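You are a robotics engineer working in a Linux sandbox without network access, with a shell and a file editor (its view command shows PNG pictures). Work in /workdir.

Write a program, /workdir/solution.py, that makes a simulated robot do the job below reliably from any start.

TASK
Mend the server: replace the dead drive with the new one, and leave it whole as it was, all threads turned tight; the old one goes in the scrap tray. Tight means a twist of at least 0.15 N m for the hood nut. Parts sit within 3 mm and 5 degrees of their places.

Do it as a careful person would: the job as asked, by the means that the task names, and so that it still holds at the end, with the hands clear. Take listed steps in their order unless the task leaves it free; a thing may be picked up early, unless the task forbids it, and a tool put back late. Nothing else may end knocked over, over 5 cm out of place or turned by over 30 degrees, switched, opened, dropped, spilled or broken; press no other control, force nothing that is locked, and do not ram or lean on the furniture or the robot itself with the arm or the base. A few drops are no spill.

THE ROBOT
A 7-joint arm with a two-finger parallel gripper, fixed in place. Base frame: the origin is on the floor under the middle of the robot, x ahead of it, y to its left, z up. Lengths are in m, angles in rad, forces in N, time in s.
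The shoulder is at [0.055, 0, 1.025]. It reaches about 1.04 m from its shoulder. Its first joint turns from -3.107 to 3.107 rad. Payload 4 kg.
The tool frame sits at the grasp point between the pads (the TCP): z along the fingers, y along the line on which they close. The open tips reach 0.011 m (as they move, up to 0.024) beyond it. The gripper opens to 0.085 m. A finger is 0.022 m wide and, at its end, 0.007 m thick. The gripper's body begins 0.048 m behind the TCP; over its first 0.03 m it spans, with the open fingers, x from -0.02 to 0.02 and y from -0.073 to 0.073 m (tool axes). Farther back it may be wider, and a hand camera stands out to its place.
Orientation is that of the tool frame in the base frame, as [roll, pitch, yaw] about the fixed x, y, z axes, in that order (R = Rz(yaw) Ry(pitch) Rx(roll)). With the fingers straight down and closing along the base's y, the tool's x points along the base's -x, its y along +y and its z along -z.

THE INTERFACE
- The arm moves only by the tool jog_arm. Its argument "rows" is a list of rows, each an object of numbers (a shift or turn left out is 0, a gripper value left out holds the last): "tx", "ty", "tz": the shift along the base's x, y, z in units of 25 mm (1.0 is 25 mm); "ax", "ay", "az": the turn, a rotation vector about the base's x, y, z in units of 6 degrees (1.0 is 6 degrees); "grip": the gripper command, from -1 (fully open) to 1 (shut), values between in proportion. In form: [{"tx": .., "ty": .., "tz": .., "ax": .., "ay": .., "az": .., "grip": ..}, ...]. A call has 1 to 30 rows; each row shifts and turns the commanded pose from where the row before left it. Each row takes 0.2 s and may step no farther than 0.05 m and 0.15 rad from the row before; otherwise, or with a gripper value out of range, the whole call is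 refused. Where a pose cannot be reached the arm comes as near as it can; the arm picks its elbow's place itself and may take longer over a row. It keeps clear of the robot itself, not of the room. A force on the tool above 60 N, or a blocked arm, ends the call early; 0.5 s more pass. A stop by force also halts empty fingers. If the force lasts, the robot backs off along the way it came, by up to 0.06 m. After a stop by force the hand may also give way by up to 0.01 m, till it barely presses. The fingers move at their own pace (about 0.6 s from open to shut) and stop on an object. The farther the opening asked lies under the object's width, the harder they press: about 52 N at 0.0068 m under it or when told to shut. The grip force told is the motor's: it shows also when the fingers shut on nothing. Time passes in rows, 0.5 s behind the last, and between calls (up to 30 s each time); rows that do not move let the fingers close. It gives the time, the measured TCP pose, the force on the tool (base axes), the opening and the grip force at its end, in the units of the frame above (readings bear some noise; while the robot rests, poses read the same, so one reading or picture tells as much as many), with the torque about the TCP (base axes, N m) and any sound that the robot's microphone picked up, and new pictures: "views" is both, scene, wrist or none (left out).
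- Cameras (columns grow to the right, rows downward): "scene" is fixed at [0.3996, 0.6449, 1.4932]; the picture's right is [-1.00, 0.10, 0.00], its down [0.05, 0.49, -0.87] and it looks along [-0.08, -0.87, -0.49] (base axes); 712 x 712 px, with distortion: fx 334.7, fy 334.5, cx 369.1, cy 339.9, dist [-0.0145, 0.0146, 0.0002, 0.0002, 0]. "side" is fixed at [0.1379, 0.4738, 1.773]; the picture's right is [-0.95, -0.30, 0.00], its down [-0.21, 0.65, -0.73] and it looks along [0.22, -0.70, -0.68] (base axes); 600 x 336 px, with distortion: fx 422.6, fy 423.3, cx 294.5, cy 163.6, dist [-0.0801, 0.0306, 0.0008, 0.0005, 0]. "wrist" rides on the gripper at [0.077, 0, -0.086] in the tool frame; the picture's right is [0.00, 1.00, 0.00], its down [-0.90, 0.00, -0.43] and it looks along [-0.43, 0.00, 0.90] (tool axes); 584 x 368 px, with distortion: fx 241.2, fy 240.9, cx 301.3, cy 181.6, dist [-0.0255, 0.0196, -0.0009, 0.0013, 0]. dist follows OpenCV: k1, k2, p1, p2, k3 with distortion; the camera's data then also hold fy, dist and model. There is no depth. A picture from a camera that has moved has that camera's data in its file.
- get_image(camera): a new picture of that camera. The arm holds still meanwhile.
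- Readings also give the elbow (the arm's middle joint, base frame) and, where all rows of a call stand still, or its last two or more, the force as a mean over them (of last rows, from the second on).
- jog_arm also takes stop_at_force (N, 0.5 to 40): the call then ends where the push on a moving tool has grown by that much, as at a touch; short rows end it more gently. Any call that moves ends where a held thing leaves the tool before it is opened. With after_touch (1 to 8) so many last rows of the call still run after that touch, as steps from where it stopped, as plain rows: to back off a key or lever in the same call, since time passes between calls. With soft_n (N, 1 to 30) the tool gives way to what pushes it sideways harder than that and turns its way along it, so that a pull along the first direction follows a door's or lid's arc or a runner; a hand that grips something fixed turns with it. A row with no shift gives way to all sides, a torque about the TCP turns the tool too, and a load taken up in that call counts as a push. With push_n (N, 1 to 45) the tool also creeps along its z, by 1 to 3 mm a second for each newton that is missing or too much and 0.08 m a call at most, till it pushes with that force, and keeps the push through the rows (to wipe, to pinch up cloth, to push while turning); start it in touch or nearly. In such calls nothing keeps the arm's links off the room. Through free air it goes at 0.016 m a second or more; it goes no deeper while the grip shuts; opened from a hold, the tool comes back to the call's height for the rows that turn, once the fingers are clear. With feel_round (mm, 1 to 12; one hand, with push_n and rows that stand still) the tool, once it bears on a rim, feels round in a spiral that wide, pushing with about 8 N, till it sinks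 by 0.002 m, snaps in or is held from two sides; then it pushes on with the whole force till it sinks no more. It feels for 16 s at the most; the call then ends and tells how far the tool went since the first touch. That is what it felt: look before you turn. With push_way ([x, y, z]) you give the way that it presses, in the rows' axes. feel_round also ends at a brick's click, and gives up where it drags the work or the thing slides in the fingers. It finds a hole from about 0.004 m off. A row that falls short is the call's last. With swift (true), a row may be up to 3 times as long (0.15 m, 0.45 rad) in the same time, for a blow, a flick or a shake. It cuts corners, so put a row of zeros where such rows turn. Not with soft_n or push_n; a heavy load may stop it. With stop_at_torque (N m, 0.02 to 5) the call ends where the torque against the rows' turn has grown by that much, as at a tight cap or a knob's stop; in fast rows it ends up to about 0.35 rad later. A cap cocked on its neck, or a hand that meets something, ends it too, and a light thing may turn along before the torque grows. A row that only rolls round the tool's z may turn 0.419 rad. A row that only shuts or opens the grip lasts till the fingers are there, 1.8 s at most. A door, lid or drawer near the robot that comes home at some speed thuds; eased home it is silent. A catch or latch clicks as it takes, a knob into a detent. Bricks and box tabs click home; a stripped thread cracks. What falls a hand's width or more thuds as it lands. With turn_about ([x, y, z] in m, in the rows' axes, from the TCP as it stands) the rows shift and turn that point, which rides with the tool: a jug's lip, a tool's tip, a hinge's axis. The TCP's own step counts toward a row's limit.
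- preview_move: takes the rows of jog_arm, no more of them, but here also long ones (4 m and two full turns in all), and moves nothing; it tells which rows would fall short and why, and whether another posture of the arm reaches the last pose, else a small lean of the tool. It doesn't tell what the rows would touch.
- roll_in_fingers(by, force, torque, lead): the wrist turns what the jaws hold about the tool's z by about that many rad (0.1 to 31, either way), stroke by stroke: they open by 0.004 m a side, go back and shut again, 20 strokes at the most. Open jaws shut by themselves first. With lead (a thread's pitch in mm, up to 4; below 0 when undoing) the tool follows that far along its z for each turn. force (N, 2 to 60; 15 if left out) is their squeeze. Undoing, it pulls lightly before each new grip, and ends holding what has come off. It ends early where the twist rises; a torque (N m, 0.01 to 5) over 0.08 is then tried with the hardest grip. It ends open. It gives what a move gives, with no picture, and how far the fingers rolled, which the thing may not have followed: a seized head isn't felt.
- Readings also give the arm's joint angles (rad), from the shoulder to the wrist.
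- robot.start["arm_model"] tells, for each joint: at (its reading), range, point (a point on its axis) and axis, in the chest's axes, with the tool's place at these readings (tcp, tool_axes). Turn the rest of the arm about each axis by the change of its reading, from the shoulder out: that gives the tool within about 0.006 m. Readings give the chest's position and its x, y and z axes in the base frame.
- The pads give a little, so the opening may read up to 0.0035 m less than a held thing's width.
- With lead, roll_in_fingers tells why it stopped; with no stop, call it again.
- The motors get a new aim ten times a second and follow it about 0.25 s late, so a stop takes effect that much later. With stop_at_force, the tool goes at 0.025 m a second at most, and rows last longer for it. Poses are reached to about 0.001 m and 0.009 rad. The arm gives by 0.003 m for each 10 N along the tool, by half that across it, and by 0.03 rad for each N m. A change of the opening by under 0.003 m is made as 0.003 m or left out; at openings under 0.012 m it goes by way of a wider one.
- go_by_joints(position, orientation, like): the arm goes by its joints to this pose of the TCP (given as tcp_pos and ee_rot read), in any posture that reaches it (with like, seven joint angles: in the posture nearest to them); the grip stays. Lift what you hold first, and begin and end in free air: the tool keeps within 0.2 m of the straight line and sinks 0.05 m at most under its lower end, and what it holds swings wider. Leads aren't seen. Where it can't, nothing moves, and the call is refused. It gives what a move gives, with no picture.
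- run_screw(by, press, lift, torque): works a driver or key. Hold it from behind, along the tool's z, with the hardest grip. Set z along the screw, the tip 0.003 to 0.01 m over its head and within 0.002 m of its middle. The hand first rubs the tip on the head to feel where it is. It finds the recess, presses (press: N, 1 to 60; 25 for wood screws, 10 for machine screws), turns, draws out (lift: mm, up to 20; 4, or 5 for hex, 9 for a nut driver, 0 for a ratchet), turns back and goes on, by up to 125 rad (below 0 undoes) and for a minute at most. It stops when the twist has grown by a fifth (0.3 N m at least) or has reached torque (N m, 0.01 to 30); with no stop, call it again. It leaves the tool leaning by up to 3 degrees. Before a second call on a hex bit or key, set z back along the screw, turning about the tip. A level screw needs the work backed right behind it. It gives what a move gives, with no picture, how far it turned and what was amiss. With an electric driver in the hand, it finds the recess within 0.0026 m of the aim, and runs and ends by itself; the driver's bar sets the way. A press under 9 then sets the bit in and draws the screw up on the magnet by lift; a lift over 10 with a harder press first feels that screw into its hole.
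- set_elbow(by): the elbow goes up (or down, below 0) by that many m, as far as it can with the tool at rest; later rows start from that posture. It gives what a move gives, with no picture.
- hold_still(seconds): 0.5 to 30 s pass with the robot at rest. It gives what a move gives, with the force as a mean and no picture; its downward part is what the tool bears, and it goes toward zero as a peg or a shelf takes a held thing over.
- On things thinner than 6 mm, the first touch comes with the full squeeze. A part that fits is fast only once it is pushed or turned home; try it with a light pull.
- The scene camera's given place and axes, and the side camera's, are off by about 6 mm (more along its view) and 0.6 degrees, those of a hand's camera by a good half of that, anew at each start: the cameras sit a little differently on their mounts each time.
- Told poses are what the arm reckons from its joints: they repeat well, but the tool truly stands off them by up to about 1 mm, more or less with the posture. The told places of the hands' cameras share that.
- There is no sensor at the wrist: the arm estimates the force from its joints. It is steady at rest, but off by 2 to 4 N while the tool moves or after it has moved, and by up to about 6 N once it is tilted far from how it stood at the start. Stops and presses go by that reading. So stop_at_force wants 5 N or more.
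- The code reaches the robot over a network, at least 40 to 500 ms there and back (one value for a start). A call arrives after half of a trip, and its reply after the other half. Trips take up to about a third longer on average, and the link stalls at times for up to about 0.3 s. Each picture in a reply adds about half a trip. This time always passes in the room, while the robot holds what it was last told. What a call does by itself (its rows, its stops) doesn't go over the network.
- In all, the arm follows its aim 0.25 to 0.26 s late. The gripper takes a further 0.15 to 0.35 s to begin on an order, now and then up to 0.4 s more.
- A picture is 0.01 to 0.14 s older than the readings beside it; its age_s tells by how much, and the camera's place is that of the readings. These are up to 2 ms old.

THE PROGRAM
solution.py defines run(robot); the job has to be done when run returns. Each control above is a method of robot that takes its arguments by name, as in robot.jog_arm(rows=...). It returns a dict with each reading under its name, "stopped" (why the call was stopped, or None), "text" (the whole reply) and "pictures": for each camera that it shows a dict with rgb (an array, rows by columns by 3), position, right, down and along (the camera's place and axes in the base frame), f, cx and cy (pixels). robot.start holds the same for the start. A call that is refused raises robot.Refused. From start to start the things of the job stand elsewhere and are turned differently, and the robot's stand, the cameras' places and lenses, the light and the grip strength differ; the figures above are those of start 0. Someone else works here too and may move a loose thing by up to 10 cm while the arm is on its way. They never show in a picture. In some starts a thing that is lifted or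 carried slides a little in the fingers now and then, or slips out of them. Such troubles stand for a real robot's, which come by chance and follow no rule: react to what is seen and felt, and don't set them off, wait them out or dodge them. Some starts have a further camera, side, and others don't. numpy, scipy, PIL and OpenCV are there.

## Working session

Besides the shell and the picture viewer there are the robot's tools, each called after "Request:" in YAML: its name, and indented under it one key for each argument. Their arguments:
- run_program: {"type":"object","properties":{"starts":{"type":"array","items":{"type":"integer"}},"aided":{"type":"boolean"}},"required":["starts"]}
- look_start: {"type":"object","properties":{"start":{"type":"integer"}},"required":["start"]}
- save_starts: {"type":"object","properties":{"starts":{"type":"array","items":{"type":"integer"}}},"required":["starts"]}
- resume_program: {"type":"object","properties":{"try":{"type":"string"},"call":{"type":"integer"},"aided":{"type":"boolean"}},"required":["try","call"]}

Start 0 reads:
t: 0.0
tcp_pos: [0.0242, -0.3755, 1.0878]
ee_rot: [3.14, 0.0, 3.14]
ft_force: [-0.1, -0.3, 0.1]
wrist_torque: [0.07, 0.01, -0.02]
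finger_gap: 0.0853
grip_force: 0.0
joint angles: [-1.663, 0.159, 0.007, 1.55, 0.0, 1.435, -1.473]
elbow: [0.0491, -0.066, 1.4398]
chest position: [-0.0001, 0.0001, 1.0248]
chest axes: [[1.0, -0.0002, 0.0], [0.0002, 1.0, 0.0], [0.0, 0.0, 1.0]]
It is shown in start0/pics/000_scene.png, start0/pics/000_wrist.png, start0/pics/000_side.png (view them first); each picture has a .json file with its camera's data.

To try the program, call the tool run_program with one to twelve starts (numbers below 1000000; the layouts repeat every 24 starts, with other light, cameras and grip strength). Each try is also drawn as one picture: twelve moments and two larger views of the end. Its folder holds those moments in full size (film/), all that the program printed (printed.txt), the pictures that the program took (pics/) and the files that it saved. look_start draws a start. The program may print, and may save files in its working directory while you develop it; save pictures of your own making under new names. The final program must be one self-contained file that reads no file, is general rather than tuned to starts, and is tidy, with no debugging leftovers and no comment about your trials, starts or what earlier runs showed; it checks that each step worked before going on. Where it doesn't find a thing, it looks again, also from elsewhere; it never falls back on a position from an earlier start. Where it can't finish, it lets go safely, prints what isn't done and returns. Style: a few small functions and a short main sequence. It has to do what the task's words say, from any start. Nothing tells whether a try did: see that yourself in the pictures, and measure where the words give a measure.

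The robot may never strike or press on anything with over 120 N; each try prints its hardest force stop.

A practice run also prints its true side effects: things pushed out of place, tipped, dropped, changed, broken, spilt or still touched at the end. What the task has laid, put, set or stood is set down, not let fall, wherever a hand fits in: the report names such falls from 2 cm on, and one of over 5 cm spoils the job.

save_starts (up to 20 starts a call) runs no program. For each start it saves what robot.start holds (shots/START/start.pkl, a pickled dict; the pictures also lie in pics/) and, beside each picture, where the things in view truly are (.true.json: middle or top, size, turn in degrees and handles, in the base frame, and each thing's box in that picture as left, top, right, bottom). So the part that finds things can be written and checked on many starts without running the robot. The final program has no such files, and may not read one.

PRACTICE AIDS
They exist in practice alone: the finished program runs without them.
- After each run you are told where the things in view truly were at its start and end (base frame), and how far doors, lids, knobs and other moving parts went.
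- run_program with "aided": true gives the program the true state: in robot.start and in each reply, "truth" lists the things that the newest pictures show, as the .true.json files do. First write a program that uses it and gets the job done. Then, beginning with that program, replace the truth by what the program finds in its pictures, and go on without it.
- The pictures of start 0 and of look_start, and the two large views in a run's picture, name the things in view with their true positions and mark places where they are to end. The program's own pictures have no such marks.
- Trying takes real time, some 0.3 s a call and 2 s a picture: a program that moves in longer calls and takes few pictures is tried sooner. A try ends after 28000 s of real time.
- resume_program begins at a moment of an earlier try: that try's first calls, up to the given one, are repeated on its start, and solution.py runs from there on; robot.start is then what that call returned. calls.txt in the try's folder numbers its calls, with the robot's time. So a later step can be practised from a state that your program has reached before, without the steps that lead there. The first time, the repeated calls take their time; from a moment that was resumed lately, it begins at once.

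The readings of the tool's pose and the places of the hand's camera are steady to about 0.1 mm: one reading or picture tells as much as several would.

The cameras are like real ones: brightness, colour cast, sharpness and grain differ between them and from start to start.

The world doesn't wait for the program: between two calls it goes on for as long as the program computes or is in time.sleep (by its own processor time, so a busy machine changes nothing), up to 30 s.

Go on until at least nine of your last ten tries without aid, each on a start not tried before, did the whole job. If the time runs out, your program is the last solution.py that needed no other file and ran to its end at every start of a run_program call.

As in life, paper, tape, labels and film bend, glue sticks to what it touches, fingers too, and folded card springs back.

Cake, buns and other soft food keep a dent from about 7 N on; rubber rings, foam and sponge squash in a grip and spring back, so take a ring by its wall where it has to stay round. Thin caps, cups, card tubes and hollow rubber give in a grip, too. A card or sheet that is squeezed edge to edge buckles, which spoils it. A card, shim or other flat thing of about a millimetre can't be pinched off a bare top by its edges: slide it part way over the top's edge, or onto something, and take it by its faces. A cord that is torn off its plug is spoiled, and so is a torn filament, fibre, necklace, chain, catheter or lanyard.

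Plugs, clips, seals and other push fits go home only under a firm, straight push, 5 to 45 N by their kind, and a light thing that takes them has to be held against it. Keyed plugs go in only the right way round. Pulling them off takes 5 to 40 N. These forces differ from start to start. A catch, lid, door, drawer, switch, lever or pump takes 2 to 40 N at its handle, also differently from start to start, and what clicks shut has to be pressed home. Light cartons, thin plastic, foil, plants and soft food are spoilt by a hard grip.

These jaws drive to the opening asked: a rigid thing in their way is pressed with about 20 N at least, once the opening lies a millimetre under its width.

```bash
cd /workdir && ls -laR . | head -50 && for f in start0/pics/*.json; do echo $f; cat $f; echo; done; nproc; free -g; python3 -V
```

```text
.:
total 16
drwxr-xr-x  4 agent agent 4096 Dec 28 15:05 .
drwxr-xr-x 22 root  root  4096 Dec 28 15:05 ..
drwxr-xr-x  2 agent agent 4096 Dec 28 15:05 pics
drwxr-xr-x  3 agent agent 4096 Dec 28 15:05 start0

./pics:
total 8
drwxr-xr-x 2 agent agent 4096 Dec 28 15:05 .
drwxr-xr-x 4 agent agent 4096 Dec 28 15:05 ..

./start0:
total 12
drwxr-xr-x 3 agent agent 4096 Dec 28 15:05 .
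drwxr-xr-x 4 agent agent 4096 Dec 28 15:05 ..
drwxr-xr-x 2 agent agent 4096 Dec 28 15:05 pics

./start0/pics:
total 1284
drwxr-xr-x 2 agent agent   4096 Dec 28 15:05 .
drwxr-xr-x 3 agent agent   4096 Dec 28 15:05 ..
-rw-r--r-- 1 agent agent    276 Jan  1  1970 000_scene.json
-rw-r--r-- 1 agent agent 707302 Jan  1  1970 000_scene.png
-rw-r--r-- 1 agent agent    276 Jan  1  1970 000_side.json
-rw-r--r-- 1 agent agent 303930 Jan  1  1970 000_side.png
-rw-r--r-- 1 agent agent    275 Jan  1  1970 000_wrist.json
-rw-r--r-- 1 agent agent 277960 Jan  1  1970 000_wrist.png
start0/pics/000_scene.json
{"position": [0.3996, 0.6449, 1.4932], "right": [-0.9954, 0.0954, 0.0], "down": [0.0467, 0.4876, -0.8718], "along": [-0.0832, -0.8678, -0.4898], "f": 334.7, "cx": 369.1, "cy": 339.9, "fy": 334.5, "dist": [-0.0145, 0.0146, 0.0002, 0.0002, 0], "model": "radial", "age_s": 0.046}
start0/pics/000_side.json
{"position": [0.1379, 0.4738, 1.773], "right": [-0.9529, -0.3031, 0.0], "down": [-0.2063, 0.6484, -0.7328], "along": [0.2221, -0.6983, -0.6804], "f": 422.6, "cx": 294.5, "cy": 163.6, "fy": 423.3, "dist": [-0.0801, 0.0306, 0.0008, 0.0005, 0], "model": "radial", "age_s": 0.027}
start0/pics/000_wrist.json
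{"position": [-0.0527, -0.3759, 1.174], "right": [0.0013, 1.0, 0.0019], "down": [0.9022, -0.0019, 0.4313], "along": [0.4313, 0.0011, -0.9022], "f": 241.2, "cx": 301.3, "cy": 181.6, "fy": 240.9, "dist": [-0.0255, 0.0196, -0.0009, 0.0013, 0], "model": "radial", "age_s": 0.014}
2
               total        used        free      shared  buff/cache   available
Mem:               3           0           3           0           0           3
Swap:              0           0           0
Python 3.13.15
```

View /workdir/start0/pics/000_scene.png

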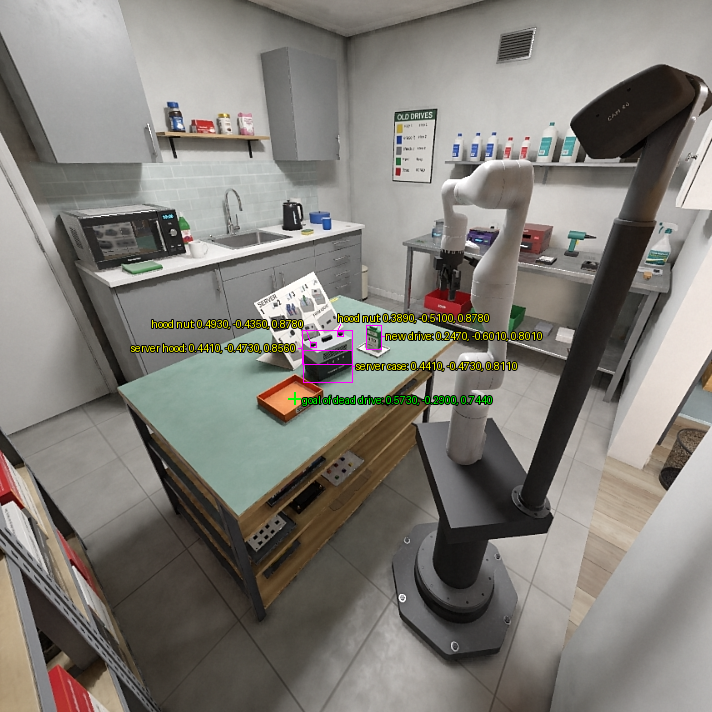

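View /workdir/start0/pics/000_wrist.png

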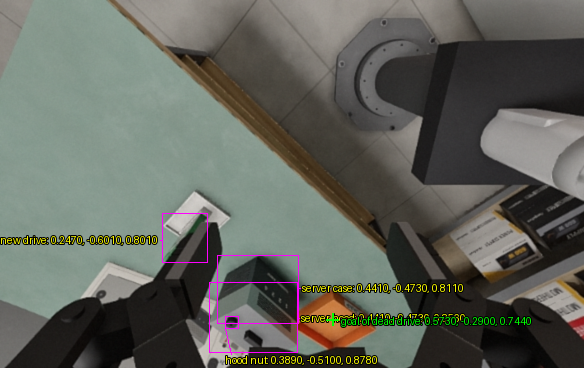

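View /workdir/start0/pics/000_side.png

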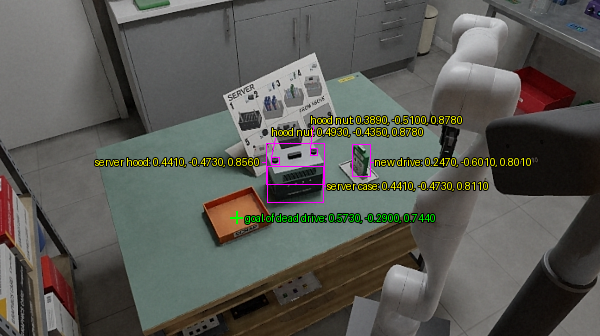

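Request:
save_starts:
  starts: [0,1,2,3,4,5,6,7,8,9,10,11]

```text
shots/0: start.pkl, pics/000_scene.true.json, pics/000_wrist.true.json, pics/000_side.true.json
shots/1: start.pkl, pics/000_scene.true.json, pics/000_wrist.true.json, pics/000_side.true.json
shots/2: start.pkl, pics/000_scene.true.json, pics/000_wrist.true.json, pics/000_side.true.json
shots/3: start.pkl, pics/000_scene.true.json, pics/000_wrist.true.json, pics/000_side.true.json
shots/4: start.pkl, pics/000_scene.true.json, pics/000_wrist.true.json, pics/000_side.true.json
shots/5: start.pkl, pics/000_scene.true.json, pics/000_wrist.true.json, pics/000_side.true.json
shots/6: start.pkl, pics/000_scene.true.json, pics/000_wrist.true.json, pics/000_side.true.json
shots/7: start.pkl, pics/000_scene.true.json, pics/000_wrist.true.json, pics/000_side.true.json
shots/8: start.pkl, pics/000_scene.true.json, pics/000_wrist.true.json, pics/000_side.true.json
shots/9: start.pkl, pics/000_scene.true.json, pics/000_wrist.true.json, pics/000_side.true.json
shots/10: start.pkl, pics/000_scene.true.json, pics/000_wrist.true.json, pics/000_side.true.json
shots/11: start.pkl, pics/000_scene.true.json, pics/000_wrist.true.json, pics/000_side.true.json
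```

```bash
cd /workdir && ls -R shots | head -40; for f in shots/0/pics/*.true.json; do echo $f; cat $f; echo; done
```

```text
shots:
0
1
10
11
2
3
4
5
6
7
8
9

shots/0:
pics
start.pkl

shots/0/pics:
000_scene.json
000_scene.png
000_scene.true.json
000_side.json
000_side.png
000_side.true.json
000_wrist.json
000_wrist.png
000_wrist.true.json

shots/1:
pics
start.pkl

shots/1/pics:
000_scene.json
000_scene.png
000_scene.true.json
000_side.json
000_side.png
000_side.true.json
shots/0/pics/000_scene.true.json
{"time_s": 0.0, "things": [{"name": "server case", "centre": [0.441, -0.473, 0.811], "size": [0.16, 0.1, 0.142], "yaw": -144.0, "tilt": 0, "foot_top_z": [0.74, 0.882], "box": [303, 350, 352, 382]}, {"name": "server hood", "centre": [0.441, -0.473, 0.856], "size": [0.16, 0.1, 0.067], "yaw": -144.0, "tilt": 0, "foot_top_z": [0.823, 0.89], "box": [302, 330, 352, 364]}, {"name": "new drive", "centre": [0.247, -0.601, 0.801], "size": [0.015, 0.072, 0.115], "yaw": -135.0, "tilt": 0, "foot_top_z": [0.744, 0.859], "box": [366, 325, 381, 349]}, {"name": "hood nut", "centre": [0.493, -0.435, 0.878], "size": [0.022, 0.022, 0.013], "yaw": -144.0, "tilt": 0, "foot_top_z": [0.872, 0.885], "box": [310, 342, 316, 347]}, {"name": "hood nut", "centre": [0.389, -0.51, 0.878], "size": [0.022, 0.022, 0.013], "yaw": -144.0, "tilt": 0, "foot_top_z": [0.872, 0.885], "box": [337, 331, 343, 336]}, {"name": "scrap tray", "top": [0.573, -0.29, 0.744], "size": [0.162, 0.142], "yaw": -135.0}]}
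shots/0/pics/000_side.true.json
{"time_s": 0.0, "things": [{"name": "server case", "centre": [0.441, -0.473, 0.811], "size": [0.16, 0.1, 0.142], "yaw": -144.0, "tilt": 0, "foot_top_z": [0.74, 0.882], "box": [267, 166, 323, 202]}, {"name": "server hood", "centre": [0.441, -0.473, 0.856], "size": [0.16, 0.1, 0.067], "yaw": -144.0, "tilt": 0, "foot_top_z": [0.823, 0.89], "box": [266, 143, 324, 184]}, {"name": "new drive", "centre": [0.247, -0.601, 0.801], "size": [0.015, 0.072, 0.115], "yaw": -135.0, "tilt": 0, "foot_top_z": [0.744, 0.859], "box": [352, 144, 370, 176]}, {"name": "hood nut", "centre": [0.493, -0.435, 0.878], "size": [0.022, 0.022, 0.013], "yaw": -144.0, "tilt": 0, "foot_top_z": [0.872, 0.885], "box": [271, 157, 279, 164]}, {"name": "hood nut", "centre": [0.389, -0.51, 0.878], "size": [0.022, 0.022, 0.013], "yaw": -144.0, "tilt": 0, "foot_top_z": [0.872, 0.885], "box": [310, 148, 317, 155]}, {"name": "scrap tray", "top": [0.573, -0.29, 0.744], "size": [0.162, 0.142], "yaw": -135.0}]}
shots/0/pics/000_wrist.true.json
{"time_s": 0.0, "things": [{"name": "server case", "centre": [0.441, -0.473, 0.811], "size": [0.16, 0.1, 0.142], "yaw": -144.0, "tilt": 0, "foot_top_z": [0.74, 0.882], "box": [217, 255, 298, 323]}, {"name": "server hood", "centre": [0.441, -0.473, 0.856], "size": [0.16, 0.1, 0.067], "yaw": -144.0, "tilt": 0, "foot_top_z": [0.823, 0.89], "box": [209, 282, 297, 352]}, {"name": "new drive", "centre": [0.247, -0.601, 0.801], "size": [0.015, 0.072, 0.115], "yaw": -135.0, "tilt": 0, "foot_top_z": [0.744, 0.859], "box": [162, 213, 207, 262]}, {"name": "hood nut", "centre": [0.493, -0.435, 0.878], "size": [0.022, 0.022, 0.013], "yaw": -144.0, "tilt": 0, "foot_top_z": [0.872, 0.885]}, {"name": "hood nut", "centre": [0.389, -0.51, 0.878], "size": [0.022, 0.022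, 0.013], "yaw": -144.0, "tilt": 0, "foot_top_z": [0.872, 0.885], "box": [225, 316, 238, 328]}, {"name": "scrap tray", "top": [0.573, -0.29, 0.744], "size": [0.162, 0.142], "yaw": -135.0}]}
```

Request:
save_starts:
  starts: [12,13,14,15,16,17,18,19,20,21,22,23]

```text
shots/12: start.pkl, pics/000_scene.true.json, pics/000_wrist.true.json, pics/000_side.true.json
shots/13: start.pkl, pics/000_scene.true.json, pics/000_wrist.true.json, pics/000_side.true.json
shots/14: start.pkl, pics/000_scene.true.json, pics/000_wrist.true.json, pics/000_side.true.json
shots/15: start.pkl, pics/000_scene.true.json, pics/000_wrist.true.json, pics/000_side.true.json
shots/16: start.pkl, pics/000_scene.true.json, pics/000_wrist.true.json, pics/000_side.true.json
shots/17: start.pkl, pics/000_scene.true.json, pics/000_wrist.true.json, pics/000_side.true.json
shots/18: start.pkl, pics/000_scene.true.json, pics/000_wrist.true.json, pics/000_side.true.json
shots/19: start.pkl, pics/000_scene.true.json, pics/000_wrist.true.json, pics/000_side.true.json
shots/20: start.pkl, pics/000_scene.true.json, pics/000_wrist.true.json, pics/000_side.true.json
shots/21: start.pkl, pics/000_scene.true.json, pics/000_wrist.true.json, pics/000_side.true.json
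shots/22: start.pkl, pics/000_scene.true.json, pics/000_wrist.true.json, pics/000_side.true.json
shots/23: start.pkl, pics/000_scene.true.json, pics/000_wrist.true.json, pics/000_side.true.json
```

```bash
cd /workdir && cat > dump.py <<'E'
import json,glob,pickle,sys
import numpy as np
for s in range(24):
    d=pickle.load(open(f'shots/{s}/start.pkl','rb'))
    print('==',s,d['tcp_pos'],d['ee_rot'],{k:(v['rgb'].shape,np.round(v['position'],2).tolist(),v['f']) for k,v in d['pictures'].items()})
    seen=set()
    for f in sorted(glob.glob(f'shots/{s}/pics/*.true.json')):
        for t in json.load(open(f))['things']:
            t.pop('box',None)
            k=json.dumps(t)
            if k not in seen:
                seen.add(k); print('  ',*t.values())
E
python3 dump.py; python3 -c "
import pickle
d=pickle.load(open('/workdir/shots/0/start.pkl','rb'))
for k,v in d.items():
    if k!='pictures': print(k,':',v)
print({k:v for k,v in d['pictures']['wrist'].items() if k!='rgb'})
"
```

```text
== 0 [0.0242, -0.3755, 1.0878] [3.14, 0.0, 3.14] {'scene': ((712, 712, 3), [0.4, 0.64, 1.49], 334.7), 'wrist': ((368, 584, 3), [-0.05, -0.38, 1.17], 241.2), 'side': ((336, 600, 3), [0.14, 0.47, 1.77], 422.6)}
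   server case [0.441, -0.473, 0.811] [0.16, 0.1, 0.142] -144.0 0 [0.74, 0.882]
   server hood [0.441, -0.473, 0.856] [0.16, 0.1, 0.067] -144.0 0 [0.823, 0.89]
   new drive [0.247, -0.601, 0.801] [0.015, 0.072, 0.115] -135.0 0 [0.744, 0.859]
   hood nut [0.493, -0.435, 0.878] [0.022, 0.022, 0.013] -144.0 0 [0.872, 0.885]
   hood nut [0.389, -0.51, 0.878] [0.022, 0.022, 0.013] -144.0 0 [0.872, 0.885]
   scrap tray [0.573, -0.29, 0.744] [0.162, 0.142] -135.0
== 1 [0.4545, -0.0691, 1.0825] [-3.142, 0.002, 3.141] {'scene': ((712, 712, 3), [0.05, -0.5, 1.49], 301.8), 'wrist': ((368, 584, 3), [0.38, -0.07, 1.17], 241.2), 'side': ((336, 600, 3), [-0.39, -0.69, 1.85], 422.6)}
   server case [0.39, -0.606, 0.811] [0.16, 0.1, 0.142] -127.0 0 [0.74, 0.882]
   server hood [0.39, -0.606, 0.856] [0.16, 0.1, 0.067] -127.0 0 [0.823, 0.89]
   new drive [0.212, -0.707, 0.801] [0.015, 0.072, 0.115] -135.0 0 [0.744, 0.859]
   hood nut [0.429, -0.555, 0.878] [0.022, 0.022, 0.013] -127.0 0 [0.872, 0.885]
   hood nut [0.351, -0.657, 0.878] [0.022, 0.022, 0.013] -127.0 0 [0.872, 0.885]
   scrap tray [0.537, -0.396, 0.744] [0.162, 0.142] -135.0
== 2 [0.2177, -0.4049, 1.0837] [3.142, 0.0, 3.141] {'scene': ((712, 712, 3), [0.4, 0.5, 1.33], 287.5), 'wrist': ((368, 584, 3), [0.14, -0.4, 1.17], 241.2), 'side': ((336, 600, 3), [0.53, 0.2, 1.49], 380.0)}
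   server case [0.459, -0.485, 0.811] [0.16, 0.1, 0.142] -136.0 0 [0.74, 0.882]
   server hood [0.459, -0.485, 0.856] [0.16, 0.1, 0.067] -136.0 0 [0.823, 0.89]
   new drive [0.247, -0.601, 0.801] [0.015, 0.072, 0.115] -135.0 0 [0.744, 0.859]
   hood nut [0.505, -0.44, 0.878] [0.022, 0.022, 0.013] -136.0 0 [0.872, 0.885]
   hood nut [0.414, -0.53, 0.878] [0.022, 0.022, 0.013] -136.0 0 [0.872, 0.885]
   scrap tray [0.573, -0.29, 0.744] [0.162, 0.142] -135.0
   spare drive tray [0.247, -0.601, 0.752] [0.09, 0.12, 0.024] -135.0 0 [0.74, 0.764]
== 3 [0.1123, -0.3594, 1.1187] [3.141, 0.0, -3.142] {'scene': ((712, 712, 3), [0.05, -0.65, 1.49], 373.4), 'wrist': ((368, 584, 3), [0.04, -0.36, 1.2], 241.2), 'side': ((336, 600, 3), [-0.14, -0.73, 1.41], 411.5)}
   server case [0.476, -0.543, 0.811] [0.16, 0.1, 0.142] -123.0 0 [0.74, 0.882]
   server hood [0.476, -0.543, 0.856] [0.16, 0.1, 0.067] -123.0 0 [0.823, 0.89]
   new drive [0.318, -0.601, 0.801] [0.015, 0.072, 0.115] -135.0 0 [0.744, 0.859]
   hood nut [0.511, -0.49, 0.878] [0.022, 0.022, 0.013] -123.0 0 [0.872, 0.885]
   hood nut [0.44, -0.596, 0.878] [0.022, 0.022, 0.013] -123.0 0 [0.872, 0.885]
   scrap tray [0.643, -0.29, 0.744] [0.162, 0.142] -135.0
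== 4 [0.3652, -0.2739, 1.087] [-3.141, 0.0, 3.141] {'scene': ((712, 712, 3), [0.22, -0.65, 1.49], 312.4), 'wrist': ((368, 584, 3), [0.29, -0.27, 1.17], 241.2), 'side': ((336, 600, 3), [-0.27, -0.32, 1.59], 390.7)}
   server case [0.2, -0.618, 0.811] [0.16, 0.1, 0.142] -168.0 0 [0.74, 0.882]
   server hood [0.2, -0.618, 0.856] [0.16, 0.1, 0.067] -168.0 0 [0.823, 0.89]
   new drive [-0.05, -0.55, 0.801] [0.015, 0.072, 0.115] 180.0 0 [0.744, 0.859]
   hood nut [0.262, -0.605, 0.878] [0.022, 0.022, 0.013] -168.0 0 [0.872, 0.885]
   hood nut [0.137, -0.632, 0.878] [0.022, 0.022, 0.013] -168.0 0 [0.872, 0.885]
   scrap tray [0.4, -0.56, 0.744] [0.162, 0.142] 180.0
   scrap tray [0.4, -0.56, 0.757] [0.17, 0.15, 0.034] 180.0 0 [0.74, 0.774]
== 5 [0.2035, -0.3691, 1.094] [-3.142, 0.0, -3.142] {'scene': ((712, 712, 3), [0.22, -0.5, 1.33], 246.2), 'wrist': ((368, 584, 3), [0.13, -0.37, 1.18], 241.2), 'side': ((336, 600, 3), [-0.1, -0.5, 1.57], 415.7)}
   server case [0.405, -0.596, 0.811] [0.16, 0.1, 0.142] -124.0 0 [0.74, 0.882]
   server hood [0.405, -0.596, 0.856] [0.16, 0.1, 0.067] -124.0 0 [0.823, 0.89]
   new drive [0.212, -0.707, 0.801] [0.015, 0.072, 0.115] -135.0 0 [0.744, 0.859]
   hood nut [0.441, -0.543, 0.878] [0.022, 0.022, 0.013] -124.0 0 [0.872, 0.885]
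   hood nut [0.37, -0.649, 0.878] [0.022, 0.022, 0.013] -124.0 0 [0.872, 0.885]
   scrap tray [0.537, -0.396, 0.744] [0.162, 0.142] -135.0
== 6 [0.3509, -0.3443, 1.0593] [-3.14, 0.0, -3.14] {'scene': ((712, 712, 3), [0.05, -0.5, 1.33], 332.5), 'wrist': ((368, 584, 3), [0.27, -0.34, 1.15], 241.2), 'side': ((336, 600, 3), [-0.58, -0.53, 1.59], 422.6)}
   server case [0.328, -0.495, 0.811] [0.16, 0.1, 0.142] -135.0 0 [0.74, 0.882]
   server hood [0.328, -0.495, 0.856] [0.16, 0.1, 0.067] -135.0 0 [0.823, 0.89]
   new drive [0.194, -0.658, 0.801] [0.015, 0.072, 0.115] -135.0 0 [0.744, 0.859]
   hood nut [0.373, -0.45, 0.878] [0.022, 0.022, 0.013] -135.0 0 [0.872, 0.885]
   hood nut [0.283, -0.541, 0.878] [0.022, 0.022, 0.013] -135.0 0 [0.872, 0.885]
   scrap tray [0.518, -0.345, 0.744] [0.162, 0.142] -135.0
   scrap tray [0.518, -0.345, 0.757] [0.17, 0.15, 0.034] -135.0 0 [0.74, 0.774]
== 7 [0.3702, -0.2727, 1.1405] [3.14, 0.002, -3.14] {'scene': ((712, 712, 3), [0.05, -0.65, 1.49], 281.1), 'wrist': ((368, 584, 3), [0.29, -0.27, 1.23], 241.2), 'side': ((336, 600, 3), [-0.27, -0.75, 1.41], 398.6)}
   server case [0.406, -0.604, 0.811] [0.16, 0.1, 0.142] -124.0 0 [0.74, 0.882]
   server hood [0.406, -0.604, 0.856] [0.16, 0.1, 0.067] -124.0 0 [0.823, 0.89]
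   new drive [0.212, -0.707, 0.801] [0.015, 0.072, 0.115] -135.0 0 [0.744, 0.859]
   hood nut [0.442, -0.551, 0.878] [0.022, 0.022, 0.013] -124.0 0 [0.872, 0.885]
   hood nut [0.37, -0.658, 0.878] [0.022, 0.022, 0.013] -124.0 0 [0.872, 0.885]
   scrap tray [0.537, -0.396, 0.744] [0.162, 0.142] -135.0
   scrap tray [0.537, -0.396, 0.757] [0.17, 0.15, 0.034] -135.0 0 [0.74, 0.774]
== 8 [0.4274, -0.2672, 1.0624] [-3.141, 0.0, -3.141] {'scene': ((712, 712, 3), [0.22, -0.65, 1.49], 344.2), 'wrist': ((368, 584, 3), [0.35, -0.27, 1.15], 241.2), 'side': ((336, 600, 3), [-0.24, -0.13, 1.45], 373.1)}
   server case [0.246, -0.562, 0.811] [0.16, 0.1, 0.142] 164.0 0 [0.74, 0.882]
   server hood [0.246, -0.562, 0.856] [0.16, 0.1, 0.067] 164.0 0 [0.823, 0.89]
   new drive [0.0, -0.5, 0.801] [0.015, 0.072, 0.115] 180.0 0 [0.744, 0.859]
   hood nut [0.307, -0.579, 0.878] [0.022, 0.022, 0.013] 164.0 0 [0.872, 0.885]
   hood nut [0.184, -0.545, 0.878] [0.022, 0.022, 0.013] 164.0 0 [0.872, 0.885]
   scrap tray [0.45, -0.51, 0.744] [0.162, 0.142] 180.0
   scrap tray [0.45, -0.51, 0.757] [0.17, 0.15, 0.034] 180.0 0 [0.74, 0.774]
== 9 [0.3737, -0.2678, 1.1081] [3.14, 0.0, -3.14] {'scene': ((712, 712, 3), [0.22, 0.49, 1.33], 313.8), 'wrist': ((368, 584, 3), [0.3, -0.27, 1.19], 241.2), 'side': ((336, 600, 3), [-0.14, -0.1, 1.5], 379.7)}
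   server case [0.273, -0.537, 0.811] [0.16, 0.1, 0.142] -180.0 0 [0.74, 0.882]
   server hood [0.273, -0.537, 0.856] [0.16, 0.1, 0.067] -180.0 0 [0.823, 0.89]
   new drive [0.05, -0.45, 0.801] [0.015, 0.072, 0.115] 180.0 0 [0.744, 0.859]
   hood nut [0.337, -0.537, 0.878] [0.022, 0.022, 0.013] -180.0 0 [0.872, 0.885]
   hood nut [0.209, -0.537, 0.878] [0.022, 0.022, 0.013] -180.0 0 [0.872, 0.885]
   scrap tray [0.5, -0.46, 0.744] [0.162, 0.142] 180.0
   scrap tray [0.5, -0.46, 0.757] [0.17, 0.15, 0.034] 180.0 0 [0.74, 0.774]
== 10 [0.2313, -0.2973, 1.1318] [-3.141, 0.0, 3.141] {'scene': ((712, 712, 3), [0.22, -0.5, 1.49], 383.4), 'wrist': ((368, 584, 3), [0.15, -0.3, 1.22], 241.2), 'side': ((336, 600, 3), [-0.33, -0.23, 1.42], 391.3)}
   server case [0.151, -0.58, 0.811] [0.16, 0.1, 0.142] 174.0 0 [0.74, 0.882]
   server hood [0.151, -0.58, 0.856] [0.16, 0.1, 0.067] 174.0 0 [0.823, 0.89]
   new drive [-0.008, -0.504, 0.801] [0.015, 0.072, 0.115] -179.0 0 [0.744, 0.859]
   hood nut [0.215, -0.586, 0.878] [0.022, 0.022, 0.013] 174.0 0 [0.872, 0.885]
   hood nut [0.088, -0.574, 0.878] [0.022, 0.022, 0.013] 174.0 0 [0.872, 0.885]
   scrap tray [0.442, -0.51, 0.744] [0.162, 0.142] -179.0
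== 11 [0.2194, -0.404, 1.0627] [-3.141, 0.0, -3.142] {'scene': ((712, 712, 3), [0.05, -0.65, 1.49], 355.7), 'wrist': ((368, 584, 3), [0.14, -0.4, 1.15], 241.2), 'side': ((336, 600, 3), [0.75, -0.28, 1.48], 344.1)}
   server case [0.114, -0.592, 0.811] [0.16, 0.1, 0.142] 178.0 0 [0.74, 0.882]
   server hood [0.114, -0.592, 0.856] [0.16, 0.1, 0.067] 178.0 0 [0.823, 0.89]
   new drive [-0.046, -0.554, 0.801] [0.015, 0.072, 0.115] -179.0 0 [0.744, 0.859]
   hood nut [0.178, -0.594, 0.878] [0.022, 0.022, 0.013] 178.0 0 [0.872, 0.885]
   hood nut [0.05, -0.589, 0.878] [0.022, 0.022, 0.013] 178.0 0 [0.872, 0.885]
   scrap tray [0.404, -0.559, 0.744] [0.162, 0.142] -179.0
   scrap tray [0.404, -0.559, 0.757] [0.17, 0.15, 0.034] -179.0 0 [0.74, 0.774]
   spare drive tray [-0.046, -0.554, 0.752] [0.09, 0.12, 0.024] -179.0 0 [0.74, 0.764]
== 12 [0.3612, -0.2846, 1.0448] [-3.142, 0.0, -3.141] {'scene': ((712, 712, 3), [0.05, -0.5, 1.49], 374.5), 'wrist': ((368, 584, 3), [0.28, -0.28, 1.13], 241.2), 'side': ((336, 600, 3), [-0.26, -0.69, 1.37], 375.9)}
   server case [0.424, -0.591, 0.811] [0.16, 0.1, 0.142] -116.0 0 [0.74, 0.882]
   server hood [0.424, -0.591, 0.856] [0.16, 0.1, 0.067] -116.0 0 [0.823, 0.89]
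   new drive [0.212, -0.707, 0.801] [0.015, 0.072, 0.115] -135.0 0 [0.744, 0.859]
   hood nut [0.452, -0.534, 0.878] [0.022, 0.022, 0.013] -116.0 0 [0.872, 0.885]
   hood nut [0.396, -0.649, 0.878] [0.022, 0.022, 0.013] -116.0 0 [0.872, 0.885]
   scrap tray [0.537, -0.396, 0.744] [0.162, 0.142] -135.0
   scrap tray [0.537, -0.396, 0.757] [0.17, 0.15, 0.034] -135.0 0 [0.74, 0.774]
== 13 [-0.192, -0.3235, 1.1127] [3.141, 0.0, 3.141] {'scene': ((712, 712, 3), [0.22, -0.5, 1.49], 247.3), 'wrist': ((368, 584, 3), [-0.27, -0.32, 1.2], 241.2), 'side': ((336, 600, 3), [0.49, -0.03, 1.48], 390.8)}
   server case [0.09, -0.632, 0.811] [0.16, 0.1, 0.142] -168.0 0 [0.74, 0.882]
   server hood [0.09, -0.632, 0.856] [0.16, 0.1, 0.067] -168.0 0 [0.823, 0.89]
   new drive [-0.15, -0.55, 0.801] [0.015, 0.072, 0.115] 180.0 0 [0.744, 0.859]
   hood nut [0.153, -0.619, 0.878] [0.022, 0.022, 0.013] -168.0 0 [0.872, 0.885]
   hood nut [0.028, -0.646, 0.878] [0.022, 0.022, 0.013] -168.0 0 [0.872, 0.885]
   scrap tray [0.3, -0.56, 0.744] [0.162, 0.142] 180.0
   spare drive tray [-0.15, -0.55, 0.752] [0.09, 0.12, 0.024] 180.0 0 [0.74, 0.764]
== 14 [-0.0075, 0.3757, 1.1224] [-3.14, 0.0, -3.141] {'scene': ((712, 712, 3), [0.4, 0.65, 1.49], 282.0), 'wrist': ((368, 584, 3), [-0.08, 0.38, 1.21], 241.2), 'side': ((336, 600, 3), [1.07, 0.01, 1.76], 422.6)}
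   server case [0.421, 0.535, 0.811] [0.16, 0.1, 0.142] 0.0 0 [0.74, 0.882]
   server hood [0.421, 0.535, 0.856] [0.16, 0.1, 0.067] 0.0 0 [0.823, 0.89]
   new drive [0.631, 0.556, 0.801] [0.015, 0.072, 0.115] 0.0 0 [0.744, 0.859]
   hood nut [0.357, 0.535, 0.878] [0.022, 0.022, 0.013] 0.0 0 [0.872, 0.885]
   hood nut [0.485, 0.535, 0.878] [0.022, 0.022, 0.013] 0.0 0 [0.872, 0.885]
   scrap tray [0.181, 0.564, 0.744] [0.162, 0.142] 0.0
== 15 [0.009, -0.3762, 1.1372] [3.14, 0.0, -3.141] {'scene': ((712, 712, 3), [0.4, 0.5, 1.49], 323.6), 'wrist': ((368, 584, 3), [-0.07, -0.38, 1.22], 241.2), 'side': ((336, 600, 3), [0.39, 0.04, 1.6], 394.4)}
   server case [0.405, -0.576, 0.811] [0.16, 0.1, 0.142] -139.0 0 [0.74, 0.882]
   server hood [0.405, -0.576, 0.856] [0.16, 0.1, 0.067] -139.0 0 [0.823, 0.89]
   new drive [0.177, -0.672, 0.801] [0.015, 0.072, 0.115] -135.0 0 [0.744, 0.859]
   hood nut [0.453, -0.534, 0.878] [0.022, 0.022, 0.013] -139.0 0 [0.872, 0.885]
   hood nut [0.356, -0.618, 0.878] [0.022, 0.022, 0.013] -139.0 0 [0.872, 0.885]
   scrap tray [0.502, -0.361, 0.744] [0.162, 0.142] -135.0
== 16 [0.2332, -0.3964, 1.0854] [-3.142, 0.0, 3.141] {'scene': ((712, 712, 3), [0.4, 0.49, 1.33], 319.3), 'wrist': ((368, 584, 3), [0.16, -0.4, 1.17], 241.2), 'side': ((336, 600, 3), [-0.12, -0.58, 1.54], 422.6)}
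   server case [0.433, -0.554, 0.811] [0.16, 0.1, 0.142] -129.0 0 [0.74, 0.882]
   server hood [0.433, -0.554, 0.856] [0.16, 0.1, 0.067] -129.0 0 [0.823, 0.89]
   new drive [0.259, -0.661, 0.801] [0.015, 0.072, 0.115] -135.0 0 [0.744, 0.859]
   hood nut [0.473, -0.504, 0.878] [0.022, 0.022, 0.013] -129.0 0 [0.872, 0.885]
   hood nut [0.393, -0.604, 0.878] [0.022, 0.022, 0.013] -129.0 0 [0.872, 0.885]
   scrap tray [0.584, -0.35, 0.744] [0.162, 0.142] -135.0
   spare drive tray [0.259, -0.661, 0.752] [0.09, 0.12, 0.024] -135.0 0 [0.74, 0.764]
== 17 [0.4099, -0.2638, 1.0819] [3.141, 0.0, -3.14] {'scene': ((712, 712, 3), [0.05, -0.65, 1.49], 353.5), 'wrist': ((368, 584, 3), [0.33, -0.26, 1.17], 241.2), 'side': ((336, 600, 3), [0.77, -0.3, 1.52], 360.2)}
   server case [0.214, -0.568, 0.811] [0.16, 0.1, 0.142] 153.0 0 [0.74, 0.882]
   server hood [0.214, -0.568, 0.856] [0.16, 0.1, 0.067] 153.0 0 [0.823, 0.89]
   new drive [0.0, -0.5, 0.801] [0.015, 0.072, 0.115] 180.0 0 [0.744, 0.859]
   hood nut [0.271, -0.596, 0.878] [0.022, 0.022, 0.013] 153.0 0 [0.872, 0.885]
   hood nut [0.157, -0.539, 0.878] [0.022, 0.022, 0.013] 153.0 0 [0.872, 0.885]
   scrap tray [0.45, -0.51, 0.744] [0.162, 0.142] 180.0
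   scrap tray [0.45, -0.51, 0.757] [0.17, 0.15, 0.034] 180.0 0 [0.74, 0.774]
== 18 [0.2244, -0.4253, 1.0616] [3.142, 0.0, 3.141] {'scene': ((712, 712, 3), [0.22, -0.65, 1.49], 362.2), 'wrist': ((368, 584, 3), [0.15, -0.43, 1.15], 241.2), 'side': ((336, 600, 3), [1.12, -0.01, 1.52], 422.6)}
   server case [0.201, -0.573, 0.811] [0.16, 0.1, 0.142] 162.0 0 [0.74, 0.882]
   server hood [0.201, -0.573, 0.856] [0.16, 0.1, 0.067] 162.0 0 [0.823, 0.89]
   new drive [0.0, -0.5, 0.801] [0.015, 0.072, 0.115] 180.0 0 [0.744, 0.859]
   hood nut [0.262, -0.593, 0.878] [0.022, 0.022, 0.013] 162.0 0 [0.872, 0.885]
   hood nut [0.14, -0.554, 0.878] [0.022, 0.022, 0.013] 162.0 0 [0.872, 0.885]
   scrap tray [0.45, -0.51, 0.744] [0.162, 0.142] 180.0
   spare drive tray [0.0, -0.5, 0.752] [0.09, 0.12, 0.024] 180.0 0 [0.74, 0.764]
   scrap tray [0.45, -0.51, 0.757] [0.17, 0.15, 0.034] 180.0 0 [0.74, 0.774]
   server leaflet [0.231, -0.804, 0.873] [0.42, 0.193, 0.265] 173.0 0 [0.74, 1.005]
== 19 [0.4446, -0.3125, 1.0426] [3.138, 0.0, 3.14] {'scene': ((712, 712, 3), [0.05, -0.65, 1.33], 288.8), 'wrist': ((368, 584, 3), [0.37, -0.31, 1.13], 241.2), 'side': ((336, 600, 3), [-0.31, -0.06, 1.38], 410.5)}
   server case [0.233, -0.558, 0.811] [0.16, 0.1, 0.142] -178.0 0 [0.74, 0.882]
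   server hood [0.233, -0.558, 0.856] [0.16, 0.1, 0.067] -178.0 0 [0.823, 0.89]
   new drive [0.0, -0.5, 0.801] [0.015, 0.072, 0.115] 180.0 0 [0.744, 0.859]
   hood nut [0.297, -0.555, 0.878] [0.022, 0.022, 0.013] -178.0 0 [0.872, 0.885]
   hood nut [0.169, -0.56, 0.878] [0.022, 0.022, 0.013] -178.0 0 [0.872, 0.885]
   scrap tray [0.45, -0.51, 0.744] [0.162, 0.142] 180.0
   scrap tray [0.45, -0.51, 0.757] [0.17, 0.15, 0.034] 180.0 0 [0.74, 0.774]
== 20 [-0.0231, -0.3752, 1.0932] [3.142, 0.0, 3.142] {'scene': ((712, 712, 3), [0.22, -0.65, 1.49], 369.2), 'wrist': ((368, 584, 3), [-0.1, -0.38, 1.18], 241.2), 'side': ((336, 600, 3), [0.67, -0.09, 1.49], 368.4)}
   server case [0.186, -0.554, 0.811] [0.16, 0.1, 0.142] -168.0 0 [0.74, 0.882]
   server hood [0.186, -0.554, 0.856] [0.16, 0.1, 0.067] -168.0 0 [0.823, 0.89]
   new drive [0.0, -0.5, 0.801] [0.015, 0.072, 0.115] 180.0 0 [0.744, 0.859]
   hood nut [0.249, -0.54, 0.878] [0.022, 0.022, 0.013] -168.0 0 [0.872, 0.885]
   hood nut [0.124, -0.568, 0.878] [0.022, 0.022, 0.013] -168.0 0 [0.872, 0.885]
   scrap tray [0.45, -0.51, 0.744] [0.162, 0.142] 180.0
   spare drive tray [0.0, -0.5, 0.752] [0.09, 0.12, 0.024] 180.0 0 [0.74, 0.764]
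== 21 [0.4354, -0.1475, 1.0545] [-3.142, 0.0, -3.141] {'scene': ((712, 712, 3), [0.05, -0.5, 1.33], 365.7), 'wrist': ((368, 584, 3), [0.36, -0.15, 1.14], 241.2), 'side': ((336, 600, 3), [0.76, 0.3, 1.79], 422.6)}
   server case [0.568, -0.486, 0.811] [0.16, 0.1, 0.142] -133.0 0 [0.74, 0.882]
   server hood [0.568, -0.486, 0.856] [0.16, 0.1, 0.067] -133.0 0 [0.823, 0.89]
   new drive [0.353, -0.636, 0.801] [0.015, 0.072, 0.115] -135.0 0 [0.744, 0.859]
   hood nut [0.612, -0.439, 0.878] [0.022, 0.022, 0.013] -133.0 0 [0.872, 0.885]
   hood nut [0.524, -0.532, 0.878] [0.022, 0.022, 0.013] -133.0 0 [0.872, 0.885]
   scrap tray [0.679, -0.325, 0.744] [0.162, 0.142] -135.0
   scrap tray [0.679, -0.325, 0.757] [0.17, 0.15, 0.034] -135.0 0 [0.74, 0.774]
== 22 [0.4069, -0.1253, 1.1432] [-3.142, 0.0, -3.141] {'scene': ((712, 712, 3), [0.05, -0.5, 1.33], 337.8), 'wrist': ((368, 584, 3), [0.33, -0.13, 1.23], 241.2), 'side': ((336, 600, 3), [-0.15, -0.73, 1.43], 414.1)}
   server case [0.499, -0.495, 0.811] [0.16, 0.1, 0.142] -145.0 0 [0.74, 0.882]
   server hood [0.499, -0.495, 0.856] [0.16, 0.1, 0.067] -145.0 0 [0.823, 0.89]
   new drive [0.325, -0.598, 0.801] [0.015, 0.072, 0.115] -134.0 0 [0.744, 0.859]
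   hood nut [0.551, -0.458, 0.878] [0.022, 0.022, 0.013] -145.0 0 [0.872, 0.885]
   hood nut [0.447, -0.532, 0.878] [0.022, 0.022, 0.013] -145.0 0 [0.872, 0.885]
   scrap tray [0.646, -0.283, 0.744] [0.162, 0.142] -134.0
== 23 [0.1759, -0.4246, 1.0638] [3.142, 0.0, 3.142] {'scene': ((712, 712, 3), [0.4, 0.5, 1.49], 306.8), 'wrist': ((368, 584, 3), [0.1, -0.42, 1.15], 241.2), 'side': ((336, 600, 3), [0.68, 0.15, 1.48], 336.5)}
   server case [0.475, -0.555, 0.811] [0.16, 0.1, 0.142] -137.0 0 [0.74, 0.882]
   server hood [0.475, -0.555, 0.856] [0.16, 0.1, 0.067] -137.0 0 [0.823, 0.89]
   new drive [0.318, -0.601, 0.801] [0.015, 0.072, 0.115] -135.0 0 [0.744, 0.859]
   hood nut [0.521, -0.511, 0.878] [0.022, 0.022, 0.013] -137.0 0 [0.872, 0.885]
   hood nut [0.428, -0.599, 0.878] [0.022, 0.022, 0.013] -137.0 0 [0.872, 0.885]
   scrap tray [0.643, -0.29, 0.744] [0.162, 0.142] -135.0
   spare drive tray [0.318, -0.601, 0.752] [0.09, 0.12, 0.024] -135.0 0 [0.74, 0.764]
stopped : None
text : t: 0.0
tcp_pos: [0.0242, -0.3755, 1.0878]
ee_rot: [3.14, 0.0, 3.14]
ft_force: [-0.1, -0.3, 0.1]
wrist_torque: [0.07, 0.01, -0.02]
finger_gap: 0.0853
grip_force: 0.0
joint angles: [-1.663, 0.159, 0.007, 1.55, 0.0, 1.435, -1.473]
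elbow: [0.0491, -0.066, 1.4398]
chest position: [-0.0001, 0.0001, 1.0248]
chest axes: [[1.0, -0.0002, 0.0], [0.0002, 1.0, 0.0], [0.0, 0.0, 1.0]]
t : 0.0
tcp_pos : [0.0242, -0.3755, 1.0878]
ee_rot : [3.14, 0.0, 3.14]
ft_force : [-0.1, -0.3, 0.1]
wrist_torque : [0.07, 0.01, -0.02]
finger_gap : 0.0853
grip_force : 0.0
joint angles : [-1.663, 0.159, 0.007, 1.55, 0.0, 1.435, -1.473]
elbow : [0.0491, -0.066, 1.4398]
chest position : [-0.0001, 0.0001, 1.0248]
chest axes : [[1.0, -0.0002, 0.0], [0.0002, 1.0, 0.0], [0.0, 0.0, 1.0]]
arm_model : {'at': [-1.6633, 0.1583, 0.00663, 1.55003, -0.00035, 1.43466, -1.47236], 'range': [[-3.05433, 3.05433], [-2.19911, 2.19911], [-3.05433, 3.05433], [0.03491, 2.53073], [-3.05433, 3.05433], [-2.04204, 2.04204], [-3.05433, 3.05433]], 'point': [[0.06, 0.0, -0.1284], [0.0546, 0.0005, 0.0], [0.0452, -0.0319, 0.2078], [0.0485, -0.0656, 0.4155], [0.0344, -0.2716, 0.3869], [0.0242, -0.3761, 0.3724], [0.0243, -0.3758, 0.205]], 'axis': [[0.0, 0.0, 1.0], [0.9957, -0.0923, 0.0], [0.0145, 0.1569, -0.9875], [0.9951, -0.0988, -0.001], [0.098, 0.9857, 0.137], [0.9951, -0.0989, -0.0006], [0.0005, -0.0015, 1.0]], 'slides': [False, False, False, False, False, False, False], 'tcp': [0.0243, -0.3756, 0.0629], 'tool_axes': [[-1.0, 0.0007, 0.0005], [0.0007, 1.0, 0.0015], [-0.0005, 0.0015, -1.0]]}
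{'position': array([-0.0527, -0.3759,  1.174 ]), 'right': array([0.0013, 1.    , 0.0019]), 'down': array([ 0.9022, -0.0019,  0.4313]), 'along': array([ 0.4313,  0.0011, -0.9022]), 'f': 241.2, 'cx': 301.3, 'cy': 181.6, 'fy': 240.9, 'dist': array([-0.0255,  0.0196, -0.0009,  0.0013,  0.    ]), 'model': 'radial', 'age_s': 0.014}
```

```bash
cd /workdir && cat > mont.py <<'E'
import json,glob,pickle,sys
import numpy as np, cv2
for cam in ('scene','side'):
    tiles=[]
    for s in range(24):
        d=pickle.load(open(f'shots/{s}/start.pkl','rb'))
        im=d['pictures'][cam]['rgb'][:,:,::-1].copy()
        if cam=='scene': im=im[156:556,106:606]
        im=im.copy()
        cv2.putText(im,str(s),(5,25),0,0.9,(0,255,255),2)
        tiles.append(im)
    for k in range(2):
        t=tiles[k*12:(k+1)*12]
        n=4 if cam=='scene' else 3
        cv2.imwrite(f'pics/m_{cam}{k}.jpg',np.vstack([np.hstack(t[i:i+n]) for i in range(0,12,n)]),[1,92])
E
python3 mont.py
```

```text
(no output)
```

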